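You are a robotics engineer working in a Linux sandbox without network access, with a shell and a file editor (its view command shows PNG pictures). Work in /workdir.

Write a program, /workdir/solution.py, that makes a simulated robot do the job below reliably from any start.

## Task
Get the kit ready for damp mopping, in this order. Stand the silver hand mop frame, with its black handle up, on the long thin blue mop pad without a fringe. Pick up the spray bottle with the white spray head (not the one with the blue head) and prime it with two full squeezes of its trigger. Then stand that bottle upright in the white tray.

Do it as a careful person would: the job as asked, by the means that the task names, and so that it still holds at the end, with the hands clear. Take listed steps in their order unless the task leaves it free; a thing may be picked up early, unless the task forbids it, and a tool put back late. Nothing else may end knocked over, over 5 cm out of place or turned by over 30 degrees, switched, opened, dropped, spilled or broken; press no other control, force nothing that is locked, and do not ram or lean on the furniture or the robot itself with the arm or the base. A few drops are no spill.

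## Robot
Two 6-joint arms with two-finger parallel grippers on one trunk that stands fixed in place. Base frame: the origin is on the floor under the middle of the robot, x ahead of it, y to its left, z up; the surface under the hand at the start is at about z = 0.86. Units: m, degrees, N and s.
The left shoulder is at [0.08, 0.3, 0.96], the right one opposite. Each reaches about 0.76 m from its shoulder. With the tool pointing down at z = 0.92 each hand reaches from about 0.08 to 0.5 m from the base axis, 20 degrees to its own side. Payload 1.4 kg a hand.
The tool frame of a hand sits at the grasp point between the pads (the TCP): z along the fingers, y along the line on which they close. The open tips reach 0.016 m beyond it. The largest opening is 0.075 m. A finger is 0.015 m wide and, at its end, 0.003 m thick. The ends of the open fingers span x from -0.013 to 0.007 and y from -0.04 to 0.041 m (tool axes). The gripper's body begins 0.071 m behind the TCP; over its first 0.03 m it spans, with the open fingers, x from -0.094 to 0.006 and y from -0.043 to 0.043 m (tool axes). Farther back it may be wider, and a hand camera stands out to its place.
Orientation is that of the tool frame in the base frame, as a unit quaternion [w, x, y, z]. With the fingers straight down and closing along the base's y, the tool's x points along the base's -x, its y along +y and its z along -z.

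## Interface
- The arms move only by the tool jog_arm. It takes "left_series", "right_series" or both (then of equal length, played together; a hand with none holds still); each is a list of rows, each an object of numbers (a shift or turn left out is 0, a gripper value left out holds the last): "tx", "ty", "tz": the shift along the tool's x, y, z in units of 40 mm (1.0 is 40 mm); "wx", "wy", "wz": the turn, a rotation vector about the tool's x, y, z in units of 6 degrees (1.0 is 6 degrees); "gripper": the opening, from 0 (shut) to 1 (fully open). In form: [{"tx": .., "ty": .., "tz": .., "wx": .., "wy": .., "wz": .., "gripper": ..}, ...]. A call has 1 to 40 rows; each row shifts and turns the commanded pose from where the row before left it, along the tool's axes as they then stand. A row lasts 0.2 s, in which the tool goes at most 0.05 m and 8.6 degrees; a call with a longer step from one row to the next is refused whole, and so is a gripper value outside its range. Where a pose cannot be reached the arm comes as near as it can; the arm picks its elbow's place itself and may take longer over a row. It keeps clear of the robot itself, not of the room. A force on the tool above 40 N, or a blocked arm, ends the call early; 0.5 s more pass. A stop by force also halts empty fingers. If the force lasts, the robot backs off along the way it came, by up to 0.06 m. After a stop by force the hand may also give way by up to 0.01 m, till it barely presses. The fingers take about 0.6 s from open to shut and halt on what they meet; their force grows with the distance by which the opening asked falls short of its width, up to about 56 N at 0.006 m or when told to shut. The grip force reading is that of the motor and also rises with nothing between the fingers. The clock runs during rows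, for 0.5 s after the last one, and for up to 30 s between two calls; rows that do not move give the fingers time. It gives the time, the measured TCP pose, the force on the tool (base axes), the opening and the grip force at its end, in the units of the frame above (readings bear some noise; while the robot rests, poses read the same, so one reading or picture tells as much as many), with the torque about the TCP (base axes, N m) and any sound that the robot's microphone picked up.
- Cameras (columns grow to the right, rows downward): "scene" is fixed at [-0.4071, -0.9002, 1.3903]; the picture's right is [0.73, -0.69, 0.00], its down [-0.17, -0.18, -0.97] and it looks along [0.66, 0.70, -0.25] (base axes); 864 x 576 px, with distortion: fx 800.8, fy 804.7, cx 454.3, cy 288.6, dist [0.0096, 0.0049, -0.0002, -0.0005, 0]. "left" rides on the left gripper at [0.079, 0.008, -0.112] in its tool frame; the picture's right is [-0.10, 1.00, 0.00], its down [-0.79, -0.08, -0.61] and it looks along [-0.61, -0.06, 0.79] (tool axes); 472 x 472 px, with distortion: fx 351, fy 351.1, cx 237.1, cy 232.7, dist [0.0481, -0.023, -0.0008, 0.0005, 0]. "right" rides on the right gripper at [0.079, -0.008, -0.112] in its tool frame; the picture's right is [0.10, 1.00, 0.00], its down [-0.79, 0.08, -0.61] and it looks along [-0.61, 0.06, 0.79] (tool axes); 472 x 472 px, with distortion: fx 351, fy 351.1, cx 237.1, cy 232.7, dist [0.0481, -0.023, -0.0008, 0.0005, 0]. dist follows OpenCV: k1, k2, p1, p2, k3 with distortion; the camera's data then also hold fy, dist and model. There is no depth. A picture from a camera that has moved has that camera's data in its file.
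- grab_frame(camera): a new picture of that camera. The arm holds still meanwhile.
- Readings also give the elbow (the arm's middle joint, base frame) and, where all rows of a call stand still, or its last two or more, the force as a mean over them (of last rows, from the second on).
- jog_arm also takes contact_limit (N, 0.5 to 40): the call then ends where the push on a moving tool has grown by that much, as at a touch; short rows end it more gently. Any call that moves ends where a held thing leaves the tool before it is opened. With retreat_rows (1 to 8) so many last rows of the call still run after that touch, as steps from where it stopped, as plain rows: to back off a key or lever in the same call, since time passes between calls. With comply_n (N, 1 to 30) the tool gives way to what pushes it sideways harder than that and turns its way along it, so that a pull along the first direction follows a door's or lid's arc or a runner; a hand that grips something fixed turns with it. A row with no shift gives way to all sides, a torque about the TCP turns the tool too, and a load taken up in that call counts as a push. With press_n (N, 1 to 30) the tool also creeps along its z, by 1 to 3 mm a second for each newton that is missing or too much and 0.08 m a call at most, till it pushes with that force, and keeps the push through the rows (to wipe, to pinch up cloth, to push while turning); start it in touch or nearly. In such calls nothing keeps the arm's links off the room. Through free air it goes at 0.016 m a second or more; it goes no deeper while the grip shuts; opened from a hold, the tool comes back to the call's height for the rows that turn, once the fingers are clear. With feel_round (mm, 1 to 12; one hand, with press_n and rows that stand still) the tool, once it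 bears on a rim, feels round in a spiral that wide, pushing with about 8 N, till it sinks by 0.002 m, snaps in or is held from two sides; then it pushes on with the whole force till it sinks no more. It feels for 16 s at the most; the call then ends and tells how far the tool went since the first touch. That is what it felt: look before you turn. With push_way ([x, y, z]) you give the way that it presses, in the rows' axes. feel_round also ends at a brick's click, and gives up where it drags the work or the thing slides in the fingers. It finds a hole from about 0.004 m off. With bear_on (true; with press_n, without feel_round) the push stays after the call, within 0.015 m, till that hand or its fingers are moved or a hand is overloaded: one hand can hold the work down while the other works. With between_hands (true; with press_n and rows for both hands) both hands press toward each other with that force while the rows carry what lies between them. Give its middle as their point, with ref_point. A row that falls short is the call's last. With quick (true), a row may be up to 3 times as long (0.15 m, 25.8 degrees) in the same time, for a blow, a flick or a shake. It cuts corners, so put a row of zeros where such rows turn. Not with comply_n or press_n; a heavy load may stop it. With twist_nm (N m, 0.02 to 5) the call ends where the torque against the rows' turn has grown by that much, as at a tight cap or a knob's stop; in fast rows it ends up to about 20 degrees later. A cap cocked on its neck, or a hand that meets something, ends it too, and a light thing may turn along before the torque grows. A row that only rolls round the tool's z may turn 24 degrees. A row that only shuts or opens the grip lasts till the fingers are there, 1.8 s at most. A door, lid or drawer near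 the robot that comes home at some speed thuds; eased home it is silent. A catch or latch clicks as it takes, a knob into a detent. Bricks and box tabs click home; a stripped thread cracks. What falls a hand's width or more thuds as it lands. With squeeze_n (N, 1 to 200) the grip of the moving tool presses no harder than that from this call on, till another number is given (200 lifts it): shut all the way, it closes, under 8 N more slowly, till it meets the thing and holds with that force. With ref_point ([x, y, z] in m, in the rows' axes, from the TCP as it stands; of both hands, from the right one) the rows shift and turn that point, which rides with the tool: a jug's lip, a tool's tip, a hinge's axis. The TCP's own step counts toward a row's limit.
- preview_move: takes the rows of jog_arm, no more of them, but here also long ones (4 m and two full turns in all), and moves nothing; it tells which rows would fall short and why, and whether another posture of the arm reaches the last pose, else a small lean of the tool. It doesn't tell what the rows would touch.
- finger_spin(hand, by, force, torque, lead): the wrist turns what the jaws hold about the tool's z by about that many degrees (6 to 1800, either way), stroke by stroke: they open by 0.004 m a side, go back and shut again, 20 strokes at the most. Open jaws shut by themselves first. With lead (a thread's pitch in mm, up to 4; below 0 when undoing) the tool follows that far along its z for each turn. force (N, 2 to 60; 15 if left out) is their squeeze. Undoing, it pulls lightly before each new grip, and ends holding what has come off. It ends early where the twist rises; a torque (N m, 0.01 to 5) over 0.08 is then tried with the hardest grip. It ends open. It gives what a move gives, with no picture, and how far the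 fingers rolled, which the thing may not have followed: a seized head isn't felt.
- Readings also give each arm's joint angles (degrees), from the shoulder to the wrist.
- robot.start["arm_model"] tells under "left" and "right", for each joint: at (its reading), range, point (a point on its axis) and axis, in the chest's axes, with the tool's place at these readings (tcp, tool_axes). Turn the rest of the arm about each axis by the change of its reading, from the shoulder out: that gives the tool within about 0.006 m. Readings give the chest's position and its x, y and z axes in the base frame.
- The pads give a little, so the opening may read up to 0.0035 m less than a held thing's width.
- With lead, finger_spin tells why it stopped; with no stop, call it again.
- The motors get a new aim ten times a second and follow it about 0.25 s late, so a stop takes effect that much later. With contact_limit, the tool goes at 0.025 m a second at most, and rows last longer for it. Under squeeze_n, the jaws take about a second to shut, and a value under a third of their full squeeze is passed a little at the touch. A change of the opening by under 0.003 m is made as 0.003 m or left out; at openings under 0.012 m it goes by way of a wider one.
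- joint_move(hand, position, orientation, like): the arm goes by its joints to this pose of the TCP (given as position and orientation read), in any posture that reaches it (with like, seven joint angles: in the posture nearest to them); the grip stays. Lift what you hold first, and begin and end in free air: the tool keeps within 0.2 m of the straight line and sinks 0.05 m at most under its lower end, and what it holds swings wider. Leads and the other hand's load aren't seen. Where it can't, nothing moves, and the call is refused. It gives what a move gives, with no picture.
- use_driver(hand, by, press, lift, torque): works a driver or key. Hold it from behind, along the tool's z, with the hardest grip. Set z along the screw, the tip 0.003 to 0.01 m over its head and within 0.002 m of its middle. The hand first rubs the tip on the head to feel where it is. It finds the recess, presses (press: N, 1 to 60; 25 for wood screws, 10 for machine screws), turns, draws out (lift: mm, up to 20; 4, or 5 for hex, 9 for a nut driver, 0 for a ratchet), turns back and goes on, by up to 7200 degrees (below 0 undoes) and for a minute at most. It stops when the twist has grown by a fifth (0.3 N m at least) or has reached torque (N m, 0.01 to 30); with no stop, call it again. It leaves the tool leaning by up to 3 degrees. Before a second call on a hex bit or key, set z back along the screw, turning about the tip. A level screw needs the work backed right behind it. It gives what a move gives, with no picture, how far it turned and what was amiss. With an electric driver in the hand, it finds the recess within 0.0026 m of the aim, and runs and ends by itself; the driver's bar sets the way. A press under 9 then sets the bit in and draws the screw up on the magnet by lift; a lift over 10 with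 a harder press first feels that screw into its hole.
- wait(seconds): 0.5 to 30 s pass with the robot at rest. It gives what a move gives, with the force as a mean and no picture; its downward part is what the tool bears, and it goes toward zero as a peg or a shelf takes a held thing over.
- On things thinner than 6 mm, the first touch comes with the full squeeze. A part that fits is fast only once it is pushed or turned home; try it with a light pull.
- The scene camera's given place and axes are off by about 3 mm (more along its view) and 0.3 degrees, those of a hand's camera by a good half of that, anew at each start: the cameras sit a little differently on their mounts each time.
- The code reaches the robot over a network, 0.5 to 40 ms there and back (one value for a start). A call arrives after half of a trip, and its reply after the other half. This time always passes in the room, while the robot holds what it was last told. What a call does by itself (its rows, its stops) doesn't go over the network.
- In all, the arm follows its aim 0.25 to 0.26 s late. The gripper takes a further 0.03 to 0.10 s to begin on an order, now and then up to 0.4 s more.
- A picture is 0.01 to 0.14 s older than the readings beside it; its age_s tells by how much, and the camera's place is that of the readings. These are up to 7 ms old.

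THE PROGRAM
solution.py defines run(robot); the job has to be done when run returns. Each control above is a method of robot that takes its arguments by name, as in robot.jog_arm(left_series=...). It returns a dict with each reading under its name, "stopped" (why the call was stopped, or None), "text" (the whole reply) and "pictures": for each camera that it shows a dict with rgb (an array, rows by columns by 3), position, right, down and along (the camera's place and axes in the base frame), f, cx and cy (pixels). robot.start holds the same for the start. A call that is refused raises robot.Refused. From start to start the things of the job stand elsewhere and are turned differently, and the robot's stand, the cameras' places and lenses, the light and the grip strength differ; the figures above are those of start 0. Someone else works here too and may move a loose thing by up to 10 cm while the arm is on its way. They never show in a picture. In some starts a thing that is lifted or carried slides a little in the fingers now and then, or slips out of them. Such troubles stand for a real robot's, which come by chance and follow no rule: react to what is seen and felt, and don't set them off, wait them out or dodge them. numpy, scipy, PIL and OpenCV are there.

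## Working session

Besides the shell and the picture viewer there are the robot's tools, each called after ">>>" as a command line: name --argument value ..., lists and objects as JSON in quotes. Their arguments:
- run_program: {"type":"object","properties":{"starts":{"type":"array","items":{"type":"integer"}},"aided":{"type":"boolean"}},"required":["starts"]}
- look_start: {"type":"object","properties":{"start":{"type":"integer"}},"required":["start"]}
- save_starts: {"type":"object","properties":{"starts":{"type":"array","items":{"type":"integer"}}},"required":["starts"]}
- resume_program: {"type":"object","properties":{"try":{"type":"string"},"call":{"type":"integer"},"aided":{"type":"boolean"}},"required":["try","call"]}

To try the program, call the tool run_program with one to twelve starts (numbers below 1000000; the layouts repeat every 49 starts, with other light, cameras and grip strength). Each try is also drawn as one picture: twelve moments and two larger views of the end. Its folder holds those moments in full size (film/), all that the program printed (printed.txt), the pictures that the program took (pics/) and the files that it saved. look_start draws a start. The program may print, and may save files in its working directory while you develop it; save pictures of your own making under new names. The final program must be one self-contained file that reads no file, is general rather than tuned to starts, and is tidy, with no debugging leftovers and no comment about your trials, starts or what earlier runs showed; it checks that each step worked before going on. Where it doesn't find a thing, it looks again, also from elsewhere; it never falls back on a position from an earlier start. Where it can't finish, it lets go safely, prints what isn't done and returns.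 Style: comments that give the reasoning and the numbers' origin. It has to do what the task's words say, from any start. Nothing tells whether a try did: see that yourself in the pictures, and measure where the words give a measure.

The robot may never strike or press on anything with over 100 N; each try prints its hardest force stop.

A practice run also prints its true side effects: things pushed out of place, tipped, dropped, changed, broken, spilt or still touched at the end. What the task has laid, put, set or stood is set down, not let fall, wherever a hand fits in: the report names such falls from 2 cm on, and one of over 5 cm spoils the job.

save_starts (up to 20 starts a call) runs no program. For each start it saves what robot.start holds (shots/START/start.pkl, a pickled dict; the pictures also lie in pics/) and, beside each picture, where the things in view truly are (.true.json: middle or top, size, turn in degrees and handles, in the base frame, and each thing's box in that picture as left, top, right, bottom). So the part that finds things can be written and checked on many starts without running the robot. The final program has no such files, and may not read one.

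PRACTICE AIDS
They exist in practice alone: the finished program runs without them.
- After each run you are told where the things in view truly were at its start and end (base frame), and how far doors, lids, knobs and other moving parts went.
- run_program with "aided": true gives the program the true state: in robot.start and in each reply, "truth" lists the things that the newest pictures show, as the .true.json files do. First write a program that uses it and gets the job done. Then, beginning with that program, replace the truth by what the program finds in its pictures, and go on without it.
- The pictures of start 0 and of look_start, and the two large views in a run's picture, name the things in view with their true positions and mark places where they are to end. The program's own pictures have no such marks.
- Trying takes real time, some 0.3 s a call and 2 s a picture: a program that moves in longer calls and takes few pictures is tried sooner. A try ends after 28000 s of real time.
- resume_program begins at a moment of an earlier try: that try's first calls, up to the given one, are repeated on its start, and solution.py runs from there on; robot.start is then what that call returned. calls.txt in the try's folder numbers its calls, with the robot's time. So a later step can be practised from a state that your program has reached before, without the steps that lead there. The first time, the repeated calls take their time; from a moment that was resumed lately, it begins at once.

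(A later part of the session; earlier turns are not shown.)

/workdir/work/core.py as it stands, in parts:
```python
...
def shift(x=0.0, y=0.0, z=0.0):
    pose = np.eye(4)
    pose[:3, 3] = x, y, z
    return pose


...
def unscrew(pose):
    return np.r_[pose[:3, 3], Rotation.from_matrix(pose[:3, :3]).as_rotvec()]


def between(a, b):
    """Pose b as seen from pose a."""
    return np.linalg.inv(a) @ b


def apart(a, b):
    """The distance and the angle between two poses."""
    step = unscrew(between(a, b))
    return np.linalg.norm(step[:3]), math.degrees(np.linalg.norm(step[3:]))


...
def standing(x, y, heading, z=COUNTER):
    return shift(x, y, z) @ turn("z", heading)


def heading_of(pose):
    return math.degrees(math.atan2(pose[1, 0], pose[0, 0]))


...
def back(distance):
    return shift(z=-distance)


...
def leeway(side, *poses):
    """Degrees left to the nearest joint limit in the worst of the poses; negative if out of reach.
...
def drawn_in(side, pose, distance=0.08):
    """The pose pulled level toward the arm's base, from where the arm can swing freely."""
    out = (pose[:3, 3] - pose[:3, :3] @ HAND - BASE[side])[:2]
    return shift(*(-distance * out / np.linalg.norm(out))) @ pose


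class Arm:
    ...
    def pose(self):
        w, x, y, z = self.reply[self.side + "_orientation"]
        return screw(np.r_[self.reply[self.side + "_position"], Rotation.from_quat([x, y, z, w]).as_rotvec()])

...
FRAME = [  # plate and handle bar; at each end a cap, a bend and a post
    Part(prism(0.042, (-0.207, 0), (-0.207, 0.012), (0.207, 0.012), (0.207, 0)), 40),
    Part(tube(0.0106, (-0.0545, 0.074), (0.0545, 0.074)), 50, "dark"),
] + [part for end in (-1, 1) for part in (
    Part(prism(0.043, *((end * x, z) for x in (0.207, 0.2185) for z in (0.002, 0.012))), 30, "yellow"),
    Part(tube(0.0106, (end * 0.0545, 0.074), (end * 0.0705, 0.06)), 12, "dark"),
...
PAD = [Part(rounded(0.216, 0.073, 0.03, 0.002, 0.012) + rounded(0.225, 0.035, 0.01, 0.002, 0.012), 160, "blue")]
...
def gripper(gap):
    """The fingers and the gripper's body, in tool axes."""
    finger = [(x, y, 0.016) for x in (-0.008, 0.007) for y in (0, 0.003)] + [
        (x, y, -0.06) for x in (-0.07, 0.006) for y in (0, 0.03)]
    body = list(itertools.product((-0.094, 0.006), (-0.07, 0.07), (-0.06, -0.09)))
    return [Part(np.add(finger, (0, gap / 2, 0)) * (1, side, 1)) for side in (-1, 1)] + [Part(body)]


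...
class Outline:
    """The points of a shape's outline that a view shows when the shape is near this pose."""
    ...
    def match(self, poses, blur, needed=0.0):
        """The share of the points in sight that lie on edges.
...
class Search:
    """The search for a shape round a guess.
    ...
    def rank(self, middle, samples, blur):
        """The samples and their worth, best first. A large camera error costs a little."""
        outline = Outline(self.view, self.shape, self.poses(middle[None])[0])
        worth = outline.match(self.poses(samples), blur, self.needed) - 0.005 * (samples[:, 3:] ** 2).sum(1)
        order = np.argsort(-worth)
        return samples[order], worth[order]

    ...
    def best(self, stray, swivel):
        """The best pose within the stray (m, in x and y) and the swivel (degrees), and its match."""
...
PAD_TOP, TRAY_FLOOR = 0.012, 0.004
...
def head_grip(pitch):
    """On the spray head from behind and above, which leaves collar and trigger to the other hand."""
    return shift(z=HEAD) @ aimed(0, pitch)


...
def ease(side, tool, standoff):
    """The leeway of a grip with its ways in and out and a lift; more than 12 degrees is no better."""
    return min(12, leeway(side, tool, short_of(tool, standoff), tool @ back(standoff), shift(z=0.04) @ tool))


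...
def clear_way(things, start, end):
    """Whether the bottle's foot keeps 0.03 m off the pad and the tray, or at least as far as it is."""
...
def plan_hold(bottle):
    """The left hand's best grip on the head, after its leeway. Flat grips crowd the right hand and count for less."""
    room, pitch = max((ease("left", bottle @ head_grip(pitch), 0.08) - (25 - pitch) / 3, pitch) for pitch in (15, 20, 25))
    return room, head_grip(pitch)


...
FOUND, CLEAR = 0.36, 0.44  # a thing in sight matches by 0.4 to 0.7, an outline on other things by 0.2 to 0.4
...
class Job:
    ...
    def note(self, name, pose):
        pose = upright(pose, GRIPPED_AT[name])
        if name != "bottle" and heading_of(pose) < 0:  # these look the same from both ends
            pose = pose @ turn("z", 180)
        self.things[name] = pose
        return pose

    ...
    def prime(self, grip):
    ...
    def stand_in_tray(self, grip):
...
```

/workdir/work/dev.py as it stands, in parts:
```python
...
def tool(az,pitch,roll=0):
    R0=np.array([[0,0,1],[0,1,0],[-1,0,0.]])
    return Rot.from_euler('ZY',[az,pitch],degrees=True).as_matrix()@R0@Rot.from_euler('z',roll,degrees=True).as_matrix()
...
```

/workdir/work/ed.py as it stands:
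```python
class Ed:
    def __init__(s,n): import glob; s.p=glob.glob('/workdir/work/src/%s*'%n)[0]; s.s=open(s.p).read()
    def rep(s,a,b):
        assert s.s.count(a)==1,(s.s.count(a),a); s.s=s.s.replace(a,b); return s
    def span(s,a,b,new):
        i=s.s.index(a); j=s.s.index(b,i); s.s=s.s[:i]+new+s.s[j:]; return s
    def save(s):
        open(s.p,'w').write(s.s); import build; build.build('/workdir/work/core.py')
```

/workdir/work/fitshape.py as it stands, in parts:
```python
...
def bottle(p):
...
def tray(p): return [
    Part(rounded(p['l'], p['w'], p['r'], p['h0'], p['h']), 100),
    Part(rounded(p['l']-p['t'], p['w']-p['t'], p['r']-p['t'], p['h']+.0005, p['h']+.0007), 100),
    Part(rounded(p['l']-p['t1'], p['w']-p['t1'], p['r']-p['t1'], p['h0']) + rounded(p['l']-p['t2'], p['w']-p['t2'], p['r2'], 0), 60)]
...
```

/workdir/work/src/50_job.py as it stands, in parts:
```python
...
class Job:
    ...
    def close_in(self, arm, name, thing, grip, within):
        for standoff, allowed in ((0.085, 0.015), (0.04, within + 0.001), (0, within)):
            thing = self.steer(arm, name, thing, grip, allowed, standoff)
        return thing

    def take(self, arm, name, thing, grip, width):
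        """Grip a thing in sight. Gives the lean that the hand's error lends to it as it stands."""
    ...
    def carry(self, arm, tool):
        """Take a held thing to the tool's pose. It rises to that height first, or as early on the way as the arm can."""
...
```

```bash
cd /workdir/work; python3 - <<'E'
from ed import Ed
Ed('00').rep('''"""Stand the mop frame on its pad, prime the spray bottle and stand it in the tray."""
''','''"""Stand the mop frame on its pad, prime the spray bottle and stand it in the tray.

Things are found by laying the outlines of their shapes on the edges in a picture. The arms are soft and
their readings some degrees off, so the last stretch to each grip is steered by that hand's own camera.
The right hand moves the frame and turns the bottle; the left one holds the bottle by its head while the
right one works the trigger, and then stands it in the tray.
"""
''').rep('''COUNTER = 0.86
''','''COUNTER = 0.86  # height of the work surface
''').save()
Ed('10').rep('''                step = unscrew(between(start, end))
                row = dict(zip(("tx", "ty", "tz", "wx", "wy", "wz"), np.r_[step[:3] / 0.04, np.degrees(step[3:]) / 6].tolist()))
''','''                step = unscrew(between(start, end)) / np.repeat([0.04, math.radians(6)], 3)  # in jog_arm's units
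                row = dict(zip(("tx", "ty", "tz", "wx", "wy", "wz"), step.tolist()))
''').rep('''        while len(queue) > 1:
''','''        while len(queue) > 1:  # a call takes 40 rows at most
''').rep('''        """Friction leaves the tool some millimetres off its goal: lead the command by the miss."""
''','''        """Friction leaves the tool some millimetres off its goal: lead the command by most of the miss.

        The lead is kept under 0.02, with which the soft arm presses by a few newtons at most.
        """
''').save()
Ed('30').rep('''                samples = middle + np.c_[self.random.uniform(-half, half, (count, 3)), self.random.normal(size=(count, 6))]
                samples, worth = self.rank(middle, samples, 8)
''','''                offsets = np.c_[self.random.uniform(-half, half, (count, 3)), self.random.normal(size=(count, 6))]
                samples, worth = self.rank(middle, middle + offsets, 8)
''').rep('''        # How far the camera may be from its given place (m, degrees), and about which point it may be turned.
''','''        # How far the camera may be from its given place (m, degrees; as the robot's description has it),
        # and about which point it may be turned.
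''').rep('''        Logarithms and their differences make the light's strength and cast drop out.
''','''        Logarithms and their differences make the light's strength and cast drop out. The clipping keeps the
        step from the pale counter to the colour, and drops the pattern within the colour.
''').rep('''        cover = np.diag(np.r_[half / 3''','''        # The ten best are climbed roughly and three of these finely, with the blur (pixels) shrinking.
        cover = np.diag(np.r_[half / 3''').rep('''    is the part of that error which the guess does not hold already.
''','''    is the part of that error which the guess does not hold already; needed is passed on to Outline.match.
''').save()
Ed('40').rep('''    room, pitch = max((ease("left", bottle @ head_grip(pitch), 0.08) - (25 - pitch) / 3, pitch) for pitch in (15, 20, 25))
''','''    room, pitch = max((ease("left", bottle @ head_grip(pitch), 0.08) - (25 - pitch) / 3, pitch)
                      for pitch in (15, 20, 25))
''').rep('''    spots = [spot for spot in itertools.product(np.arange(max(x, nearest), nearest - 0.001, -0.02), y + 0.02 * np.arange(-6, 9))
             if clear_way(things, bottle, standing(*spot, 0))]
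''','''    grid = itertools.product(np.arange(max(x, nearest), nearest - 0.001, -0.02), y + 0.02 * np.arange(-6, 9))
    spots = [spot for spot in grid if clear_way(things, bottle, standing(*spot, 0))]
''').rep('''    merits = [max(plan_hold(stand)[0], -10) - 0.05 * abs(heading_of(stand)) - 15 * apart(stand, bottle)[0] for stand in stands]
''','''    merits = [max(plan_hold(stand)[0], -10) - 0.05 * abs(heading_of(stand)) - 15 * apart(stand, bottle)[0]
              for stand in stands]
''').rep('''        if merits[k] + 6 < best:
''','''        if merits[k] + 6 < best:  # the grip adds 6 at most
''').rep('''        room = min(12, leeway("left", pose @ grip), leeway("right", pinch, pinch @ back(0.09), drawn_in("right", pinch @ back(0.09))))
''','''        before = pinch @ back(0.09)
        room = min(12, leeway("left", pose @ grip), leeway("right", pinch, before, drawn_in("right", before)))
''').rep('''# Where to grip and where to carry. A grip is the tool's pose as seen from the thing.
''','''# Where to grip and where to carry. A grip is the tool's pose as seen from the thing.
# Plans are weighed in degrees of joint leeway; the other terms settle near ties
# in favour of short ways, small turns and the middle of the tray.
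''').rep('''WEIGHT = {"frame": 4.7, "bottle": 7.7}  # N
''','''WEIGHT = {"frame": 4.7, "bottle": 7.7}  # N, as the wrists read them
''').save()
Ed('50').rep('''        lookouts.insert(self.misses[name] % 3 == 2, None)
        for lookout in lookouts + [None]:
            if lookout is None:
''','''        lookouts.insert(1 if self.misses[name] % 3 == 2 else 0, "scene")
        for lookout in lookouts + ["scene"]:
            if lookout == "scene":
''').rep('''        for doubt, stray, swivel in ((0.5, 0.005, 4), (1.3, 0.05, 20), (2.5, 0.05, 20))[afresh:]:
''','''        searches = [(0.5, 0.005, 4), (1.3, 0.05, 20), (2.5, 0.05, 20)]  # ever wider: doubt, stray, swivel
        for doubt, stray, swivel in searches[1:] if afresh else searches:
''').rep('''        A faint sighting counts only where the one before bears it out. Else it is noted, and the answer is None.
''','''        A faint sighting counts only where the one before bears it out, to within a lookout's error of 0.035.
        Otherwise it is noted for the next view, and the answer is None.
''').rep("known)[:2, 3]) < 0.05:","known)[:2, 3]) < 0.035:"
).rep('''[(known, 0.12, 40, 0.0)]
''','''[(known, 0.12, 40, 0.0)]  # someone may have moved it by 0.1
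''').rep('''ROUNDS = 12
''','''ROUNDS = 12  # looks and tries at one step before it is given up
''').rep('''        """Take a held thing to the tool's pose. It rises to that height first, or as early on the way as the arm can."""
''','''        """Take a held thing to the tool's pose. It rises to that height as early on the way as the arm can."""
''').rep('''        if arm.pose[2, 3] > tool[2, 3] + 0.025:
''','''        if arm.pose[2, 3] > tool[2, 3] + 0.025:  # more than the arm's own error, less than the tray's rim
''').rep('''    def close_in(self, arm, name, thing, grip, within):
''','''    def close_in(self, arm, name, thing, grip, within):
        """Go to the grip in three stages, so that the fingers are in line before they pass the thing."""
''').rep('''        lean = self.take(arm, "frame", frame, grip, 0.022)
''','''        lean = self.take(arm, "frame", frame, grip)
''').rep('''        lean = self.take(arm, "bottle", seen, grip, 0.0335)
''','''        lean = self.take(arm, "bottle", seen, grip)
''').rep('''self.take(arm, "bottle", seen, grip, 0.024) @ grip''','''self.take(arm, "bottle", seen, grip) @ grip''').save()
E
sed -n '/    # Taking and setting down/,$p' src/50_job.py | sed -n '1,60p;/def frame_and_pad/,/def turn_bottle/p'
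```

```text
    # Taking and setting down

    def sight(self, arm, name, thing, grip, opening):
        """Swing to a good hand's length short of the grip, and look from there."""
        arm.move(drawn_in(arm.side, thing @ short_of(grip, 0.09)), opening, swing=True)
        return self.follow(arm, name, thing, afresh=True)

    def steer(self, arm, name, thing, grip, within, standoff=0.0):
        """Bring the tool by eye to the standoff before the grip; gives the thing's pose as last seen."""
        grip = short_of(grip, standoff)
        first = thing @ grip
        for _ in range(5):
            arm.move(thing @ grip, step=0.02)
            arm.settle(within / 2)
            thing = self.follow(arm, name, thing)
            if apart(first, thing @ grip)[0] > 0.01 + within + standoff / 4:  # from afar it is seen less exactly
                raise Trouble(f"the {name} has moved, or the hand pushes it")
            miss = between(thing @ grip, arm.pose)[:3, 3]
            if np.linalg.norm(miss * (1, 1, 0.5)) < within:  # the depth matters less
                return thing
        raise Trouble(f"the {arm.side} hand does not get into line with the {name}")

    def close_in(self, arm, name, thing, grip, within):
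        """Go to the grip in three stages, so that the fingers are in line before they pass the thing."""
        for standoff, allowed in ((0.085, 0.015), (0.04, within + 0.001), (0, within)):
            thing = self.steer(arm, name, thing, grip, allowed, standoff)
        return thing

    def take(self, arm, name, thing, grip, width):
        """Grip a thing in sight. Gives the lean that the hand's error lends to it as it stands."""
        thing = self.close_in(arm, name, thing, grip, 0.004)
        arm.fingers(0.0)
        if not width - 0.005 < arm.gap < width + 0.003:  # the pads give by up to 0.0035
            raise Trouble(f"the fingers have not got the {name} right")
        self.held[arm.side] = Hold(name, grip, arm.goal)
        self.lifted.add(name)
        return between(upright(thing, GRIPPED_AT[name]), thing)

    def grip_now(self, arm, name, grip):
        """How the thing sits in the fingers, where it may have slid."""
        seen, match = Search(self.view(arm.side), SHAPES[name], arm.pose @ np.linalg.inv(grip), 0.8).best(0.01, 5)
        return between(seen, arm.pose) if match > FOUND else grip

    def carry(self, arm, tool):
        """Take a held thing to the tool's pose. It rises to that height as early on the way as the arm can."""
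        rise = tool[2, 3] - arm.goal[2, 3]
        arm.plan(shift(z=np.clip(rise, 0, LOW_LIFT)) @ arm.goal, load=WEIGHT[self.held[arm.side].name], step=0.02)
        way = unscrew(between(arm.goal, tool))
        for part in np.linspace(0, 1, 11) if rise > LOW_LIFT + 0.01 else ():
            corner = arm.goal @ screw(part * way)
            corner[2, 3] = tool[2, 3]
            if leeway(arm.side, corner) > 2:
                arm.plan(corner, step=0.02)
                break
        arm.plan(tool, step=0.02).play()

    def put_down(self, arm, tool):
        """Lower a held thing and ease off the arm's lift, so that it sinks until the thing is borne."""
        arm.plan(shift(z=-0.002) @ tool, step=0.012).plan(load=0, step=0.02).play()
        if arm.pose[2, 3] > tool[2, 3] + 0.025:  # more than the arm's own error, less than the tray's rim
    def frame_and_pad(self):
        """The pad's pose as seen from the frame; if they are together, from one picture, whose error drops out."""
        for view in self.views("frame"):
            frame = self.spot(view, "frame")
            if frame is not None:
                break
        else:
            raise Trouble("the frame is not to be seen")
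        self.note("frame", view.levelled(frame))
        frame = frame @ turn("z", 180 * (heading_of(frame) < 0))
        view.cover(FRAME, frame, 3)
        pad, match = Search(view, PAD, frame @ shift(z=-PAD_TOP), 0.2).best(0.05, 15)
        if match > FOUND and np.linalg.norm((pad - frame)[:2, 3]) < 0.06:
            self.note("pad", view.levelled(pad))
            return between(upright(frame, 0), upright(pad, 0))
        return between(self.things["frame"], self.find("pad"))

    def seat_frame(self):
        """True if the frame stands on the pad; if not, it is put there."""
        offset = self.frame_and_pad()
        ends = place(np.linalg.inv(offset), [(end * HALF_SIZE["frame"][0], 0, 0) for end in (-1, 1)])
        if max(abs(ends[:, 0].mean()), *np.abs(ends[:, 1])) < self.allowed and "frame" not in self.lifted:
            self.allowed = 0.04  # from now on only a real shift is a reason to take it again
            return True
        arm, frame, pad = self.arms["right"], self.things["frame"], self.things["pad"]
        if self.nearest is None:
            self.nearest = frame[0, 3]
        bottle = self.find("bottle")
        grip = plan_handle(frame, pad)
        frame = self.sight(arm, "frame", frame, grip, 1.0)
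        lean = self.take(arm, "frame", frame, grip)
        frame = upright(arm.goal @ np.linalg.inv(lean @ grip), HANDLE)
        if np.linalg.norm(offset[:2, 3]) < 0.06:  # a short way is better known than the pad's place
            goal = frame @ offset
            goal = goal @ turn("z", 180 * (heading_of(goal) < 0))
        else:
            goal = shift(z=PAD_TOP) @ pad
        self.carry_frame(arm, lean @ grip, frame, goal, bottle)
        view = self.view("scene")
        view.cover(FRAME, Search(view, FRAME, shift(z=0.035) @ goal, 3).best(0.02, 5)[0], 4)
        view.cover(gripper(arm.gap), arm.pose, 8)
        moved, match = Search(view, PAD, pad).best(0.12, 30)
        if match > FOUND and apart(moved, pad)[0] > 0.035:
            goal, frame = shift(z=PAD_TOP) @ self.note("pad", moved), goal
            self.carry_frame(arm, lean @ grip, frame, goal, bottle)
        tool = goal @ lean @ self.grip_now(arm, "frame", grip)
        arm.move(shift(z=0.025) @ tool, step=0.015)
        arm.settle(0.004)
        self.put_down(arm, tool)
        self.allowed = min(self.allowed + 0.004, 0.028)
        self.rest(arm)
        return False

    def carry_frame(self, arm, grip, start, goal, bottle):
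        """Carry the frame low to over its goal, far enough to the right for its end to pass the bottle."""
        x, y, high = goal[:3, 3] + (0, 0, 0.03)
        if min(start[0, 3], x) - 0.1 < bottle[0, 3] < max(start[0, 3], x) + 0.1:
            y = min(y, bottle[1, 3] - HALF_SIZE["frame"][0] - BOTTLE_RADIUS - 0.045)
        arm.plan(standing(*start[:2, 3], heading_of(start), high) @ grip, load=WEIGHT["frame"], step=0.02)
        for spot in ((start[0, 3], y), (x, y), goal[:2, 3]):
            arm.plan(standing(*spot, heading_of(goal), high) @ grip, step=0.02)
        arm.play()

    # The bottle

    def turn_bottle(self, bottle):
```

```bash
cd /workdir/work; python3 - <<'E'
from ed import Ed
Ed('40').rep('''WEIGHT = {''','''HANDLE_WIDTH, COLLAR_WIDTH, HEAD_WIDTH = 0.022, 0.0335, 0.024  # what the fingers span there
WEIGHT = {''').save()
Ed('50').rep('self.take(arm, "frame", frame, grip)','self.take(arm, "frame", frame, grip, HANDLE_WIDTH)'
).rep('lean = self.take(arm, "bottle", seen, grip)','lean = self.take(arm, "bottle", seen, grip, COLLAR_WIDTH)'
).rep('self.take(arm, "bottle", seen, grip) @ grip','self.take(arm, "bottle", seen, grip, HEAD_WIDTH) @ grip'
).rep('''"""Swing to a good hand's length short of the grip, and look from there."""''','''"""Swing to 0.17 short of the grip, clear of the thing even if it was moved by 0.1, and look from there."""'''
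).span('''        view = self.view("scene")
        view.cover(FRAME, Search''','''        tool = goal @ lean @ self.grip_now''','''        if self.pad_has_moved(arm, goal):
            frame, goal = goal, shift(z=PAD_TOP) @ self.things["pad"]
            self.carry_frame(arm, lean @ grip, frame, goal, bottle)
''').rep('''    def carry_frame(self''','''    def pad_has_moved(self, arm, goal):
        """Look at the pad once more, past the frame that hangs over the goal. So half hidden, it shows to 0.035."""
        view, pad = self.view("scene"), self.things["pad"]
        view.cover(FRAME, Search(view, FRAME, shift(z=0.035) @ goal, 3).best(0.02, 5)[0], 4)
        view.cover(gripper(arm.gap), arm.pose, 8)
        seen, match = Search(view, PAD, pad).best(0.12, 30)
        moved = match > FOUND and apart(seen, pad)[0] > 0.035
        if moved:
            self.note("pad", seen)
        return moved

    def carry_frame(self''').rep('''        """Carry the frame low to over its goal, far enough to the right for its end to pass the bottle."""
''','''        """Carry the frame to over its goal, far enough to the right for its end to pass the bottle.

        It goes only 0.03 above the pad, so that it lands on its plate if it slips.
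        """
''').rep('''            self.nearest = frame[0, 3]
''','''            self.nearest = frame[0, 3]  # the frame stands on the counter, so a bottle can stand as near
''').rep('''        nearest = np.clip(self.nearest or bottle[0, 3], 0.44, max(0.44, bottle[0, 3]))
''','''        nearest = np.clip(self.nearest or bottle[0, 3], 0.44, max(0.44, bottle[0, 3]))  # nearer, the arms are cramped
''').rep('''        full = "click" in arm.reply["text"] or 0.046 < arm.gap < 0.0495
''','''        full = "click" in arm.reply["text"] or 0.046 < arm.gap < 0.0495  # the trigger clicks home at a span of 0.048
''').rep('''    def prime(self, grip):
''','''    def prime(self, grip):
        """Hold the bottle up in the left hand, and work its trigger with the right one."""
''').rep('''    def stand_in_tray(self, grip):
''','''    def stand_in_tray(self, grip):
        """Carry the bottle over the tray, see that the tray is still there, and set it down."""
''').rep('''            if np.linalg.norm((tray - before)[:2, 3]) < 0.03:
''','''            if np.linalg.norm((tray - before)[:2, 3]) < 0.03:  # the bottle has 0.06 to either side
''').save()
E
awk 'length>120{print FILENAME": "FNR": "length}' src/*.py
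python3 - <<'E'
import ast,re
src=open('/workdir/work/core.py').read(); t=ast.parse(src)
names=[n.name for n in ast.walk(t) if isinstance(n,(ast.FunctionDef,ast.ClassDef))]+[x.id for n in t.body if isinstance(n,ast.Assign) for tg in n.targets for x in ast.walk(tg) if isinstance(x,ast.Name)]
print('unused:',[n for n in names if len(re.findall(r'\b%s\b'%n,src))<2])
import builtins,symtable,core
def walk(s):
    for y in s.get_symbols():
        if y.is_global() and y.is_referenced() and not hasattr(core,y.get_name()) and not hasattr(builtins,y.get_name()): print('undefined',s.get_name(),y.get_name())
    for c in s.get_children(): walk(c)
walk(symtable.symtable(src,'core','exec'))
E
grep -ln "lean_of" *.py
```

```text
unused: ['lean_of']
undefined top end
undefined top part
core.py
devrun.py
probe1.py
t10.py
```

```bash
cd /workdir && ls -la . work work/src && grep -n "lean_of" -r work --include=*.py && wc -l work/src/*
```

```text
.:
total 32
drwxr-xr-x   7 agent agent 4096 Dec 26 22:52 .
drwxr-xr-x  22 root  root  4096 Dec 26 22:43 ..
drwxr-xr-x   2 agent agent 4096 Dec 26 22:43 pics
drwxr-xr-x 108 agent agent 4096 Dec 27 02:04 runs
drwxr-xr-x  52 agent agent 4096 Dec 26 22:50 shots
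-rw-r--r--   1 agent agent   95 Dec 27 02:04 solution.py
drwxr-xr-x   3 agent agent 4096 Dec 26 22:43 start0
drwxr-xr-x   4 agent agent 4096 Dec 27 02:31 work

work:
total 8740
drwxr-xr-x 4 agent agent    4096 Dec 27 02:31 .
drwxr-xr-x 7 agent agent    4096 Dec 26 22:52 ..
drwxr-xr-x 2 agent agent    4096 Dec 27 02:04 __pycache__
-rw-r--r-- 1 agent agent    2155 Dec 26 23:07 arm.py
-rw-r--r-- 1 agent agent     266 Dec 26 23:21 build.py
-rw-r--r-- 1 agent agent    1370 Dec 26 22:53 cam.py
-rw-r--r-- 1 agent agent   59893 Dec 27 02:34 core.py
-rw-r--r-- 1 agent agent     978 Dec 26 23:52 data.py
-rw-r--r-- 1 agent agent    4795 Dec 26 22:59 dev.py
-rw-r--r-- 1 agent agent    3240 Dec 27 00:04 devrun.py
-rw-r--r-- 1 agent agent     415 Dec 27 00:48 ed.py
-rw-r--r-- 1 agent agent 1133798 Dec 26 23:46 fit_bottle.png
-rw-r--r-- 1 agent agent 1105617 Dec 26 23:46 fit_frame.png
-rw-r--r-- 1 agent agent 1557485 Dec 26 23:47 fit_pad.png
-rw-r--r-- 1 agent agent 1329772 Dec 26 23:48 fit_tray.png
-rw-r--r-- 1 agent agent    5067 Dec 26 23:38 fitshape.py
-rw-r--r-- 1 agent agent    1298 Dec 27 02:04 inject.py
-rw-r--r-- 1 agent agent    2354 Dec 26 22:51 kin.py
-rw-r--r-- 1 agent agent     868 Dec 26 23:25 logmont.py
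-rw-r--r-- 1 agent agent 2638480 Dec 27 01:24 m1.png
-rw-r--r-- 1 agent agent  946278 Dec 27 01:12 m2.png
-rw-r--r-- 1 agent agent     675 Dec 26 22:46 mont.py
-rw-r--r-- 1 agent agent     831 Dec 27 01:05 moved.py
-rw-r--r-- 1 agent agent    8948 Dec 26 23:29 probe1.py
-rw-r--r-- 1 agent agent     873 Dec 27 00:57 rep.py
-rw-r--r-- 1 agent agent     511 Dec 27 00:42 show.py
drwxr-xr-x 2 agent agent    4096 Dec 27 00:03 src
-rw-r--r-- 1 agent agent     896 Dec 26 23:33 t1.py
-rw-r--r-- 1 agent agent    1075 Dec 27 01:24 t10.py
-rw-r--r-- 1 agent agent    1578 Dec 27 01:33 t11.py
-rw-r--r-- 1 agent agent    1489 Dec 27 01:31 t12.py
-rw-r--r-- 1 agent agent    1189 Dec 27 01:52 t13.py
-rw-r--r-- 1 agent agent     633 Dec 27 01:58 t14.py
-rw-r--r-- 1 agent agent    1189 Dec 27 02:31 t15.py
-rw-r--r-- 1 agent agent     789 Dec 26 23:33 t2.py
-rw-r--r-- 1 agent agent     846 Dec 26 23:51 t3.py
-rw-r--r-- 1 agent agent    1112 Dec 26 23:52 t4.py
-rw-r--r-- 1 agent agent    1736 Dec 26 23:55 t5.py
-rw-r--r-- 1 agent agent    1843 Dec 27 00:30 t6.py
-rw-r--r-- 1 agent agent    1383 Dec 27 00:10 t7.py
-rw-r--r-- 1 agent agent     383 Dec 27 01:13 t8.py
-rw-r--r-- 1 agent agent    1708 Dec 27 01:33 t9.py
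-rw-r--r-- 1 agent agent    2017 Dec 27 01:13 viz.py

work/src:
total 76
drwxr-xr-x 2 agent agent  4096 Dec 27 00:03 .
drwxr-xr-x 4 agent agent  4096 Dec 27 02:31 ..
-rw-r--r-- 1 agent agent   779 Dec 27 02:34 00_head.py
-rw-r--r-- 1 agent agent 11367 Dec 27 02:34 10_geom.py
-rw-r--r-- 1 agent agent  5400 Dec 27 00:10 20_shapes.py
-rw-r--r-- 1 agent agent 12105 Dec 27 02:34 30_vision.py
-rw-r--r-- 1 agent agent  6820 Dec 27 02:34 40_plans.py
-rw-r--r-- 1 agent agent 23422 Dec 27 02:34 50_job.py
work/src/10_geom.py:54:def lean_of(pose):
work/core.py:77:def lean_of(pose):
work/t10.py:14:    print(s,key,Q[:3,3].round(3),tp(e,n)[:3,3].round(3),core.lean_of(Q))
work/devrun.py:16:                    P('      TRUE',n,Q[:3,3],'hd %.0f lean %.0f'%(core.heading_of(Q),core.lean_of(Q))); last[n]=Q
work/devrun.py:34:        P('    see',len(log)-1,e['cam'][0],n,'%.2f'%m,Q[:3,3] if np.ndim(stray) else d.round(1),'hd %.0f lean %.0f'%(core.heading_of(Q),core.lean_of(Q))); return Q,m
work/probe1.py:53:                    if n in s.last: print('   ',tag,n,P[:3,3],'hd %.0f lean %.0f'%(heading_of(P),lean_of(P)))
   23 work/src/00_head.py
  267 work/src/10_geom.py
   98 work/src/20_shapes.py
  230 work/src/30_vision.py
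  136 work/src/40_plans.py
  461 work/src/50_job.py
 1215 total
```

```bash
cd /workdir && cat work/build.py && cat work/src/00_head* work/src/10_geom* work/src/20_shapes*
```

```text
import glob
def build(out):
    open(out,'w').write(''.join(open(f).read() for f in sorted(glob.glob('/workdir/work/src/*.py'))).rstrip('\n')+'\n')
if __name__=='__main__':
    import sys
    build('/workdir/work/core.py')
    if len(sys.argv)>1: build(sys.argv[1])
"""Stand the mop frame on its pad, prime the spray bottle and stand it in the tray.

Things are found by laying the outlines of their shapes on the edges in a picture. The arms are soft and
their readings some degrees off, so the last stretch to each grip is steered by that hand's own camera.
The right hand moves the frame and turns the bottle; the left one holds the bottle by its head while the
right one works the trigger, and then stands it in the tray.
"""
import collections
import itertools
import math

import cv2
import numpy as np
from scipy.spatial import ConvexHull
from scipy.spatial.transform import Rotation

COUNTER = 0.86  # height of the work surface


class Trouble(Exception):
    """A step did not go as planned; the job looks afresh and tries again."""


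# ---------------------------------------------------------------------------
# Poses are 4 x 4 matrices in the base frame; angles are in degrees.
# ---------------------------------------------------------------------------

def shift(x=0.0, y=0.0, z=0.0):
    pose = np.eye(4)
    pose[:3, 3] = x, y, z
    return pose


def turn(axis, angle):
    i, j = {"x": (1, 2), "y": (2, 0), "z": (0, 1)}[axis]
    pose = np.eye(4)
    pose[i, i] = pose[j, j] = math.cos(math.radians(angle))
    pose[j, i] = math.sin(math.radians(angle))
    pose[i, j] = -pose[j, i]
    return pose


def screw(step):
    """The pose of a shift and a rotation vector (radians), six numbers in all."""
    pose = shift(*step[:3])
    pose[:3, :3] = Rotation.from_rotvec(step[3:]).as_matrix()
    return pose


def unscrew(pose):
    return np.r_[pose[:3, 3], Rotation.from_matrix(pose[:3, :3]).as_rotvec()]


def between(a, b):
    """Pose b as seen from pose a."""
    return np.linalg.inv(a) @ b


def apart(a, b):
    """The distance and the angle between two poses."""
    step = unscrew(between(a, b))
    return np.linalg.norm(step[:3]), math.degrees(np.linalg.norm(step[3:]))


def place(pose, points):
    return np.asarray(points) @ pose[:3, :3].T + pose[:3, 3]


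def standing(x, y, heading, z=COUNTER):
    return shift(x, y, z) @ turn("z", heading)


def heading_of(pose):
    return math.degrees(math.atan2(pose[1, 0], pose[0, 0]))


def lean_of(pose):
    return math.degrees(math.acos(min(1.0, pose[2, 2])))


def upright(pose, height):
    """A seen pose put straight on the counter, keeping the place of its point at that height."""
    return standing(*place(pose, (0, 0, height))[:2], heading_of(pose))


def aimed(heading, pitch, roll=0.0):
    """A tool that points along the heading and by pitch below the level.

    Without roll the fingers close sideways and the camera hangs below them.
    """
    return turn("z", heading) @ turn("y", 90 + pitch) @ turn("z", roll)


def back(distance):
    return shift(z=-distance)


# ---------------------------------------------------------------------------
# The arms. Lengths and ranges are those of robot.start["arm_model"], with the
# joints in the order base, shoulder, elbow, wrist pitch, wrist yaw, roll.
# ---------------------------------------------------------------------------

BASE = {"left": np.array([0.06, 0.3, 0.96]), "right": np.array([0.06, -0.3, 0.96])}
SHOULDER, UPPER_ARM, FOREARM, WRIST = 0.02, 0.264, 0.2522, 0.074
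CRANK = 13.77  # the elbow's reading when the arm is stretched straight
HAND = np.array([0.0445, 0.0, 0.166])  # from the wrist's yaw joint to the TCP, tool axes
LOWEST = np.array([-140, -88, 2, -88, -88, -118])
HIGHEST = np.array([140, 118, 175, 88, 88, 118])
STIFFNESS = np.array([80, 80, 80, 10, 10, 10])  # N m per radian, measured by the sag under a load
NARROWEST = 0.012  # all that is gripped is wider, so fingers that read less are empty


def pose_of(side, joints):
    base, shoulder, elbow, pitch, yaw, roll = joints
    slopes = np.radians([shoulder, shoulder + elbow - CRANK, shoulder + elbow + pitch])
    links = np.array([UPPER_ARM, FOREARM, WRIST])
    return (shift(*BASE[side]) @ turn("z", base)
            @ shift(SHOULDER + links @ np.sin(slopes), 0, links @ np.cos(slopes))
            @ turn("y", shoulder + elbow + pitch - 90) @ aimed(yaw, 0, roll) @ shift(*HAND))


def joints_of(side, pose):
    """The joint angles for a pose, elbow up; None where the arm is too short."""
    x, y, z = pose[:3, 3] - pose[:3, :3] @ HAND - BASE[side]
    base = math.degrees(math.atan2(y, x))
    wrist = turn("z", -base) @ pose @ turn("y", -90)
    slope = math.atan2(-wrist[2, 0], wrist[0, 0])
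    yaw = math.asin(np.clip(wrist[1, 0], -1, 1))
    roll = math.atan2(-wrist[1, 2], wrist[1, 1])
    out = math.hypot(x, y) - SHOULDER - WRIST * math.cos(slope)
    up = z + WRIST * math.sin(slope)
    cosine = (out ** 2 + up ** 2 - UPPER_ARM ** 2 - FOREARM ** 2) / (2 * UPPER_ARM * FOREARM)
    if abs(cosine) > 1:
        return None
    bend = math.acos(cosine)
    shoulder = math.atan2(out, up) - math.atan2(FOREARM * math.sin(bend), UPPER_ARM + FOREARM * cosine)
    shoulder, elbow, slope, yaw, roll = np.degrees([shoulder, bend, slope, yaw, roll]) + [0, CRANK, 0, 0, 0]
    return np.array([base, shoulder, elbow, slope + 90 - shoulder - elbow, yaw, roll])


def leeway(side, *poses):
    """Degrees left to the nearest joint limit in the worst of the poses; negative if out of reach.

    The elbow's bend counts a third, since it runs out fast near full stretch.
    """
    least = 90.0
    for pose in poses:
        joints = joints_of(side, pose)
        if joints is None:
            return -90.0
        least = min(least, *(joints - LOWEST), *(HIGHEST - joints), (joints[2] - CRANK) / 3)
    return least


def against_sag(side, pose, load):
    """The pose to command so that the soft joints sag into the given one under a load (N)."""
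    joints = joints_of(side, pose)
    if not load or joints is None:
        return pose
    levers = np.array([pose_of(side, joints + nudge)[2, 3] - pose_of(side, joints - nudge)[2, 3]
                       for nudge in np.eye(6) / 2]) / math.radians(1)
    return pose_of(side, joints + np.degrees(load * levers / STIFFNESS))


def drawn_in(side, pose, distance=0.08):
    """The pose pulled level toward the arm's base, from where the arm can swing freely."""
    out = (pose[:3, 3] - pose[:3, :3] @ HAND - BASE[side])[:2]
    return shift(*(-distance * out / np.linalg.norm(out))) @ pose


class Arm:
    """One arm. It keeps track of the commanded pose, from which the rows of jog_arm count."""

    def __init__(self, robot, side):
        self.robot, self.side = robot, side
        self.reply = robot.start
        self.command = self.goal = self.pose
        self.queue, self.load, self.trim = [], 0.0, np.zeros(3)
        self.before = self.goal, self.load, self.trim  # the state ahead of the queued legs

    @property
    def pose(self):
        w, x, y, z = self.reply[self.side + "_orientation"]
        return screw(np.r_[self.reply[self.side + "_position"], Rotation.from_quat([x, y, z, w]).as_rotvec()])

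    @property
    def gap(self):
        return self.reply[self.side + "_finger_gap"]

    def skeleton(self):
        """The corners of a line through the arm, from its foot to the fingers."""
        hand = place(self.pose, [-HAND * (1, 1, 1.4), -HAND * (1, 1, 0.5), (0, 0, -0.03)])
        return [BASE[self.side], self.reply[self.side + "_elbow"], *hand]

    def plan(self, goal=None, load=None, swing=False, step=0.03, trim=None):
        """Add a leg that starts and ends gently: straight, or with swing evenly in the joints.

        The load is the weight that the hand bears at the leg's end, step the longest row.
        """
        start, side = self.goal, self.side
        goal = start if goal is None else goal
        load = self.load if load is None else load
        if trim is None:
            trim = np.zeros(3) if swing else self.trim
        if leeway(side, goal) < 0:
            self.cancel()
            raise Trouble(f"the {side} hand cannot reach {goal[:3, 3].round(2)}")
        first, last = joints_of(side, start), joints_of(side, goal)
        way = unscrew(between(start, goal))

        def command(part):
            pose = pose_of(side, first + part * (last - first)) if swing else start @ screw(part * way)
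            pose = against_sag(side, pose, self.load + part * (load - self.load))
            return shift(*(self.trim + part * (trim - self.trim))) @ pose

        for count in itertools.count(1):
            parts = np.arange(count + 1) / count
            poses = [command(part) for part in parts ** 2 * (3 - 2 * parts)]
            steps = np.array([apart(a, b) for a, b in zip(poses, poses[1:])])
            if (steps < [step, 7.5]).all():  # a row may turn 8.6 degrees
                break
            if count > 80:
                self.cancel()
                raise Trouble(f"the {side} arm has no smooth way to {goal[:3, 3].round(2)}")
        if not self.queue:
            self.before = self.goal, self.load, self.trim
        self.queue += poses[1:]
        self.goal, self.load, self.trim = goal, load, trim
        return self

    def cancel(self):
        """Drop the legs that are planned but not yet run."""
        if self.queue:
            self.goal, self.load, self.trim = self.before
            self.queue = []

    def play(self, grip=None):
        """Run the planned legs. A stop is trouble, and so is falling short, unless the fingers
        are at work: then a held thing may keep the hand a few degrees off its aim."""
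        queue, self.queue = [self.command] + self.queue, []
        while len(queue) > 1:  # a call takes 40 rows at most
            rows = []
            for start, end in zip(queue, queue[1:41]):
                step = unscrew(between(start, end)) / np.repeat([0.04, math.radians(6)], 3)  # in jog_arm's units
                row = dict(zip(("tx", "ty", "tz", "wx", "wy", "wz"), step.tolist()))
                rows.append(row if grip is None else {**row, "gripper": grip})
            try:
                self.reply = self.robot.jog_arm(**{self.side + "_series": rows})
            except self.robot.Refused:
                self.regain(self.pose)
                raise
            queue = queue[len(rows):]
            self.command, stop = queue[0], self.reply["stopped"]
            if stop and self.load and len(queue) == 1 and f"row {len(rows)} " in stop and "blocked" in stop:
                self.regain(self.goal)  # it had arrived: an arm that rests far below its command passes for blocked
            elif stop or (grip is None and "out of reach" in self.reply["text"]):
                self.regain(self.pose)
                raise Trouble(stop or f"the {self.side} arm fell short")

    def regain(self, goal):
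        """After a stop the command is unknown, as a load sags the arm further. A move by the joints sets it anew."""
        self.load *= self.gap > NARROWEST
        self.goal, self.trim, self.command = goal, np.zeros(3), against_sag(self.side, goal, self.load)
        x, y, z, w = Rotation.from_matrix(self.command[:3, :3]).as_quat().tolist()
        try:
            self.reply = self.robot.joint_move(hand=self.side, position=self.command[:3, 3].tolist(),
                                               orientation=[w, x, y, z], like=self.reply[self.side + "_joint angles"])
        except self.robot.Refused:
            self.command, self.goal, self.load = self.pose, self.pose, 0.0

    def move(self, goal=None, grip=None, **how):
        self.plan(goal, **how).play(grip)

    def settle(self, within=0.0015):
        """Friction leaves the tool some millimetres off its goal: lead the command by most of the miss.

        The lead is kept under 0.02, with which the soft arm presses by a few newtons at most.
        """
        for _ in range(3):
            miss = self.goal[:3, 3] - self.pose[:3, 3]
            if np.linalg.norm(miss) < within:
                break
            self.move(trim=np.clip(self.trim + 0.8 * miss, -0.02, 0.02))

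    def fingers(self, opening):
        """Set the opening (0 to 1) during the planned legs, and give it a second more."""
        self.queue += (self.queue or [self.command])[-1:] * 5
        self.play(opening)


# ---------------------------------------------------------------------------
# The things' shapes, as convex parts, with sizes measured in calibrated pictures.
# Each has its origin under its middle, z up, and x along its length or nozzle.
# ---------------------------------------------------------------------------

class Part:
    """A convex part. Its outline is tested at so many points against edges of its tone."""

    def __init__(self, corners, samples=0, tone="any"):
        self.corners, self.samples, self.tone = np.array(corners, float), samples, tone
        hull = ConvexHull(self.corners)
        self.planes = hull.equations
        face, corner = np.nonzero(hull.neighbors > np.arange(len(self.planes))[:, None])
        self.sides = face, hull.neighbors[face, corner]
        self.ends = [self.corners[hull.simplices[face, (corner + k) % 3]] for k in (1, 2)]

    def rim(self, eye):
        """Points spread over the outline seen from the eye, and the outline's direction at each."""
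        facing = self.planes[:, :3] @ eye + self.planes[:, 3] > 0
        left, right = facing[self.sides[0]], facing[self.sides[1]]
        start, end = (ends[left != right] for ends in self.ends)
        if not len(start):
            return np.zeros((0, 3)), np.zeros((0, 3))
        across = np.cross(start - eye, end - eye)
        # All edges run the same way round, so that inside and outside can be told apart.
        sense = np.sign(across @ (self.corners.mean(0) - eye))[:, None]
        lengths = np.linalg.norm(across, axis=1) / np.linalg.norm(start + end - 2 * eye, axis=1)
        at = np.interp((np.arange(self.samples) + 0.5) / self.samples,
                       np.r_[0, lengths.cumsum() / lengths.sum()], np.arange(len(start) + 1))
        edge = at.astype(int)
        return start[edge] + (at - edge)[:, None] * (end - start)[edge], (sense * (end - start))[edge]

    def hides(self, eye, points):
        """Which points lie in or behind the part."""
        height = self.planes[:, :3] @ eye + self.planes[:, 3] + 0.0003
        rate = (points - eye) @ self.planes[:, :3].T
        cut = -height / np.where(rate == 0, 1e-12, rate)
        return np.where(rate < 0, cut, 0).max(1) < np.where(rate >= 0, cut, 1).min(1).clip(None, 1)


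def lathe(*rings):
    """The corners of a round body about z, from (radius, height) pairs."""
    angles = np.radians(np.arange(0, 360, 15))
    return [(r * math.cos(a), r * math.sin(a), h) for r, h in rings for a in angles]


def prism(half_width, *profile):
    """The corners of a flat body, from the (x, z) pairs of its side view."""
    return [(x, y, z) for x, z in profile for y in (-half_width, half_width)]


def rounded(half_length, half_width, radius, *heights):
    """The corners of an oblong with rounded corners, at each of the heights."""
    angles = np.radians(np.arange(0, 91, 15))
    return [(i * (half_length - radius + radius * math.cos(a)), j * (half_width - radius + radius * math.sin(a)), h)
            for h in heights for i in (-1, 1) for j in (-1, 1) for a in angles]


def tube(radius, *path):
    """The corners of a round bar through the (x, z) points."""
    ball = lathe(*((radius * math.cos(a), radius * math.sin(a)) for a in np.radians(np.arange(-75, 76, 30))))
    return [np.add(corner, (x, 0, z)) for x, z in path for corner in ball]


BOTTLE = [  # body, collar, stem, head, nozzle, and the trigger's two halves
    Part(lathe((0.039, 0), (0.0435, 0.006), (0.0435, 0.128), (0.037, 0.15), (0.017, 0.2), (0.014, 0.212)), 110),
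    Part(lathe((0.017, 0.212), (0.017, 0.231)), 36),
    Part(lathe((0.009, 0.231), (0.009, 0.252)), 14),
    Part(prism(0.0115, (-0.034, 0.25), (-0.031, 0.269), (-0.01, 0.277), (0.011, 0.276),
               (0.045, 0.2715), (0.045, 0.256)), 60),
    Part(place(shift(z=0.2645) @ turn("y", 90), lathe((0.008, 0.045), (0.008, 0.056))), 10),
    Part(prism(0.0055, (0.0285, 0.255), (0.0355, 0.255), (0.039, 0.232), (0.032, 0.231)), 14),
    Part(prism(0.0055, (0.039, 0.233), (0.032, 0.232), (0.043, 0.206), (0.048, 0.208)), 20),
]
FRAME = [  # plate and handle bar; at each end a cap, a bend and a post
    Part(prism(0.042, (-0.207, 0), (-0.207, 0.012), (0.207, 0.012), (0.207, 0)), 40),
    Part(tube(0.0106, (-0.0545, 0.074), (0.0545, 0.074)), 50, "dark"),
] + [part for end in (-1, 1) for part in (
    Part(prism(0.043, *((end * x, z) for x in (0.207, 0.2185) for z in (0.002, 0.012))), 30, "yellow"),
    Part(tube(0.0106, (end * 0.0545, 0.074), (end * 0.0705, 0.06)), 12, "dark"),
    Part(place(shift(end * 0.0705), lathe((0.0106, 0.012), (0.0106, 0.06))), 24, "dark"),
)]
PAD = [Part(rounded(0.216, 0.073, 0.03, 0.002, 0.012) + rounded(0.225, 0.035, 0.01, 0.002, 0.012), 160, "blue")]
TRAY = [  # the rim's outer and inner edge, and the wall
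    Part(rounded(0.186, 0.121, 0.034, 0.067, 0.07), 100),
    Part(rounded(0.176, 0.111, 0.024, 0.0705, 0.0707), 70),
    Part(rounded(0.179, 0.114, 0.027, 0.067) + rounded(0.169, 0.104, 0.023, 0), 60),
]


def gripper(gap):
    """The fingers and the gripper's body, in tool axes."""
    finger = [(x, y, 0.016) for x in (-0.008, 0.007) for y in (0, 0.003)] + [
        (x, y, -0.06) for x in (-0.07, 0.006) for y in (0, 0.03)]
    body = list(itertools.product((-0.094, 0.006), (-0.07, 0.07), (-0.06, -0.09)))
    return [Part(np.add(finger, (0, gap / 2, 0)) * (1, side, 1)) for side in (-1, 1)] + [Part(body)]
```

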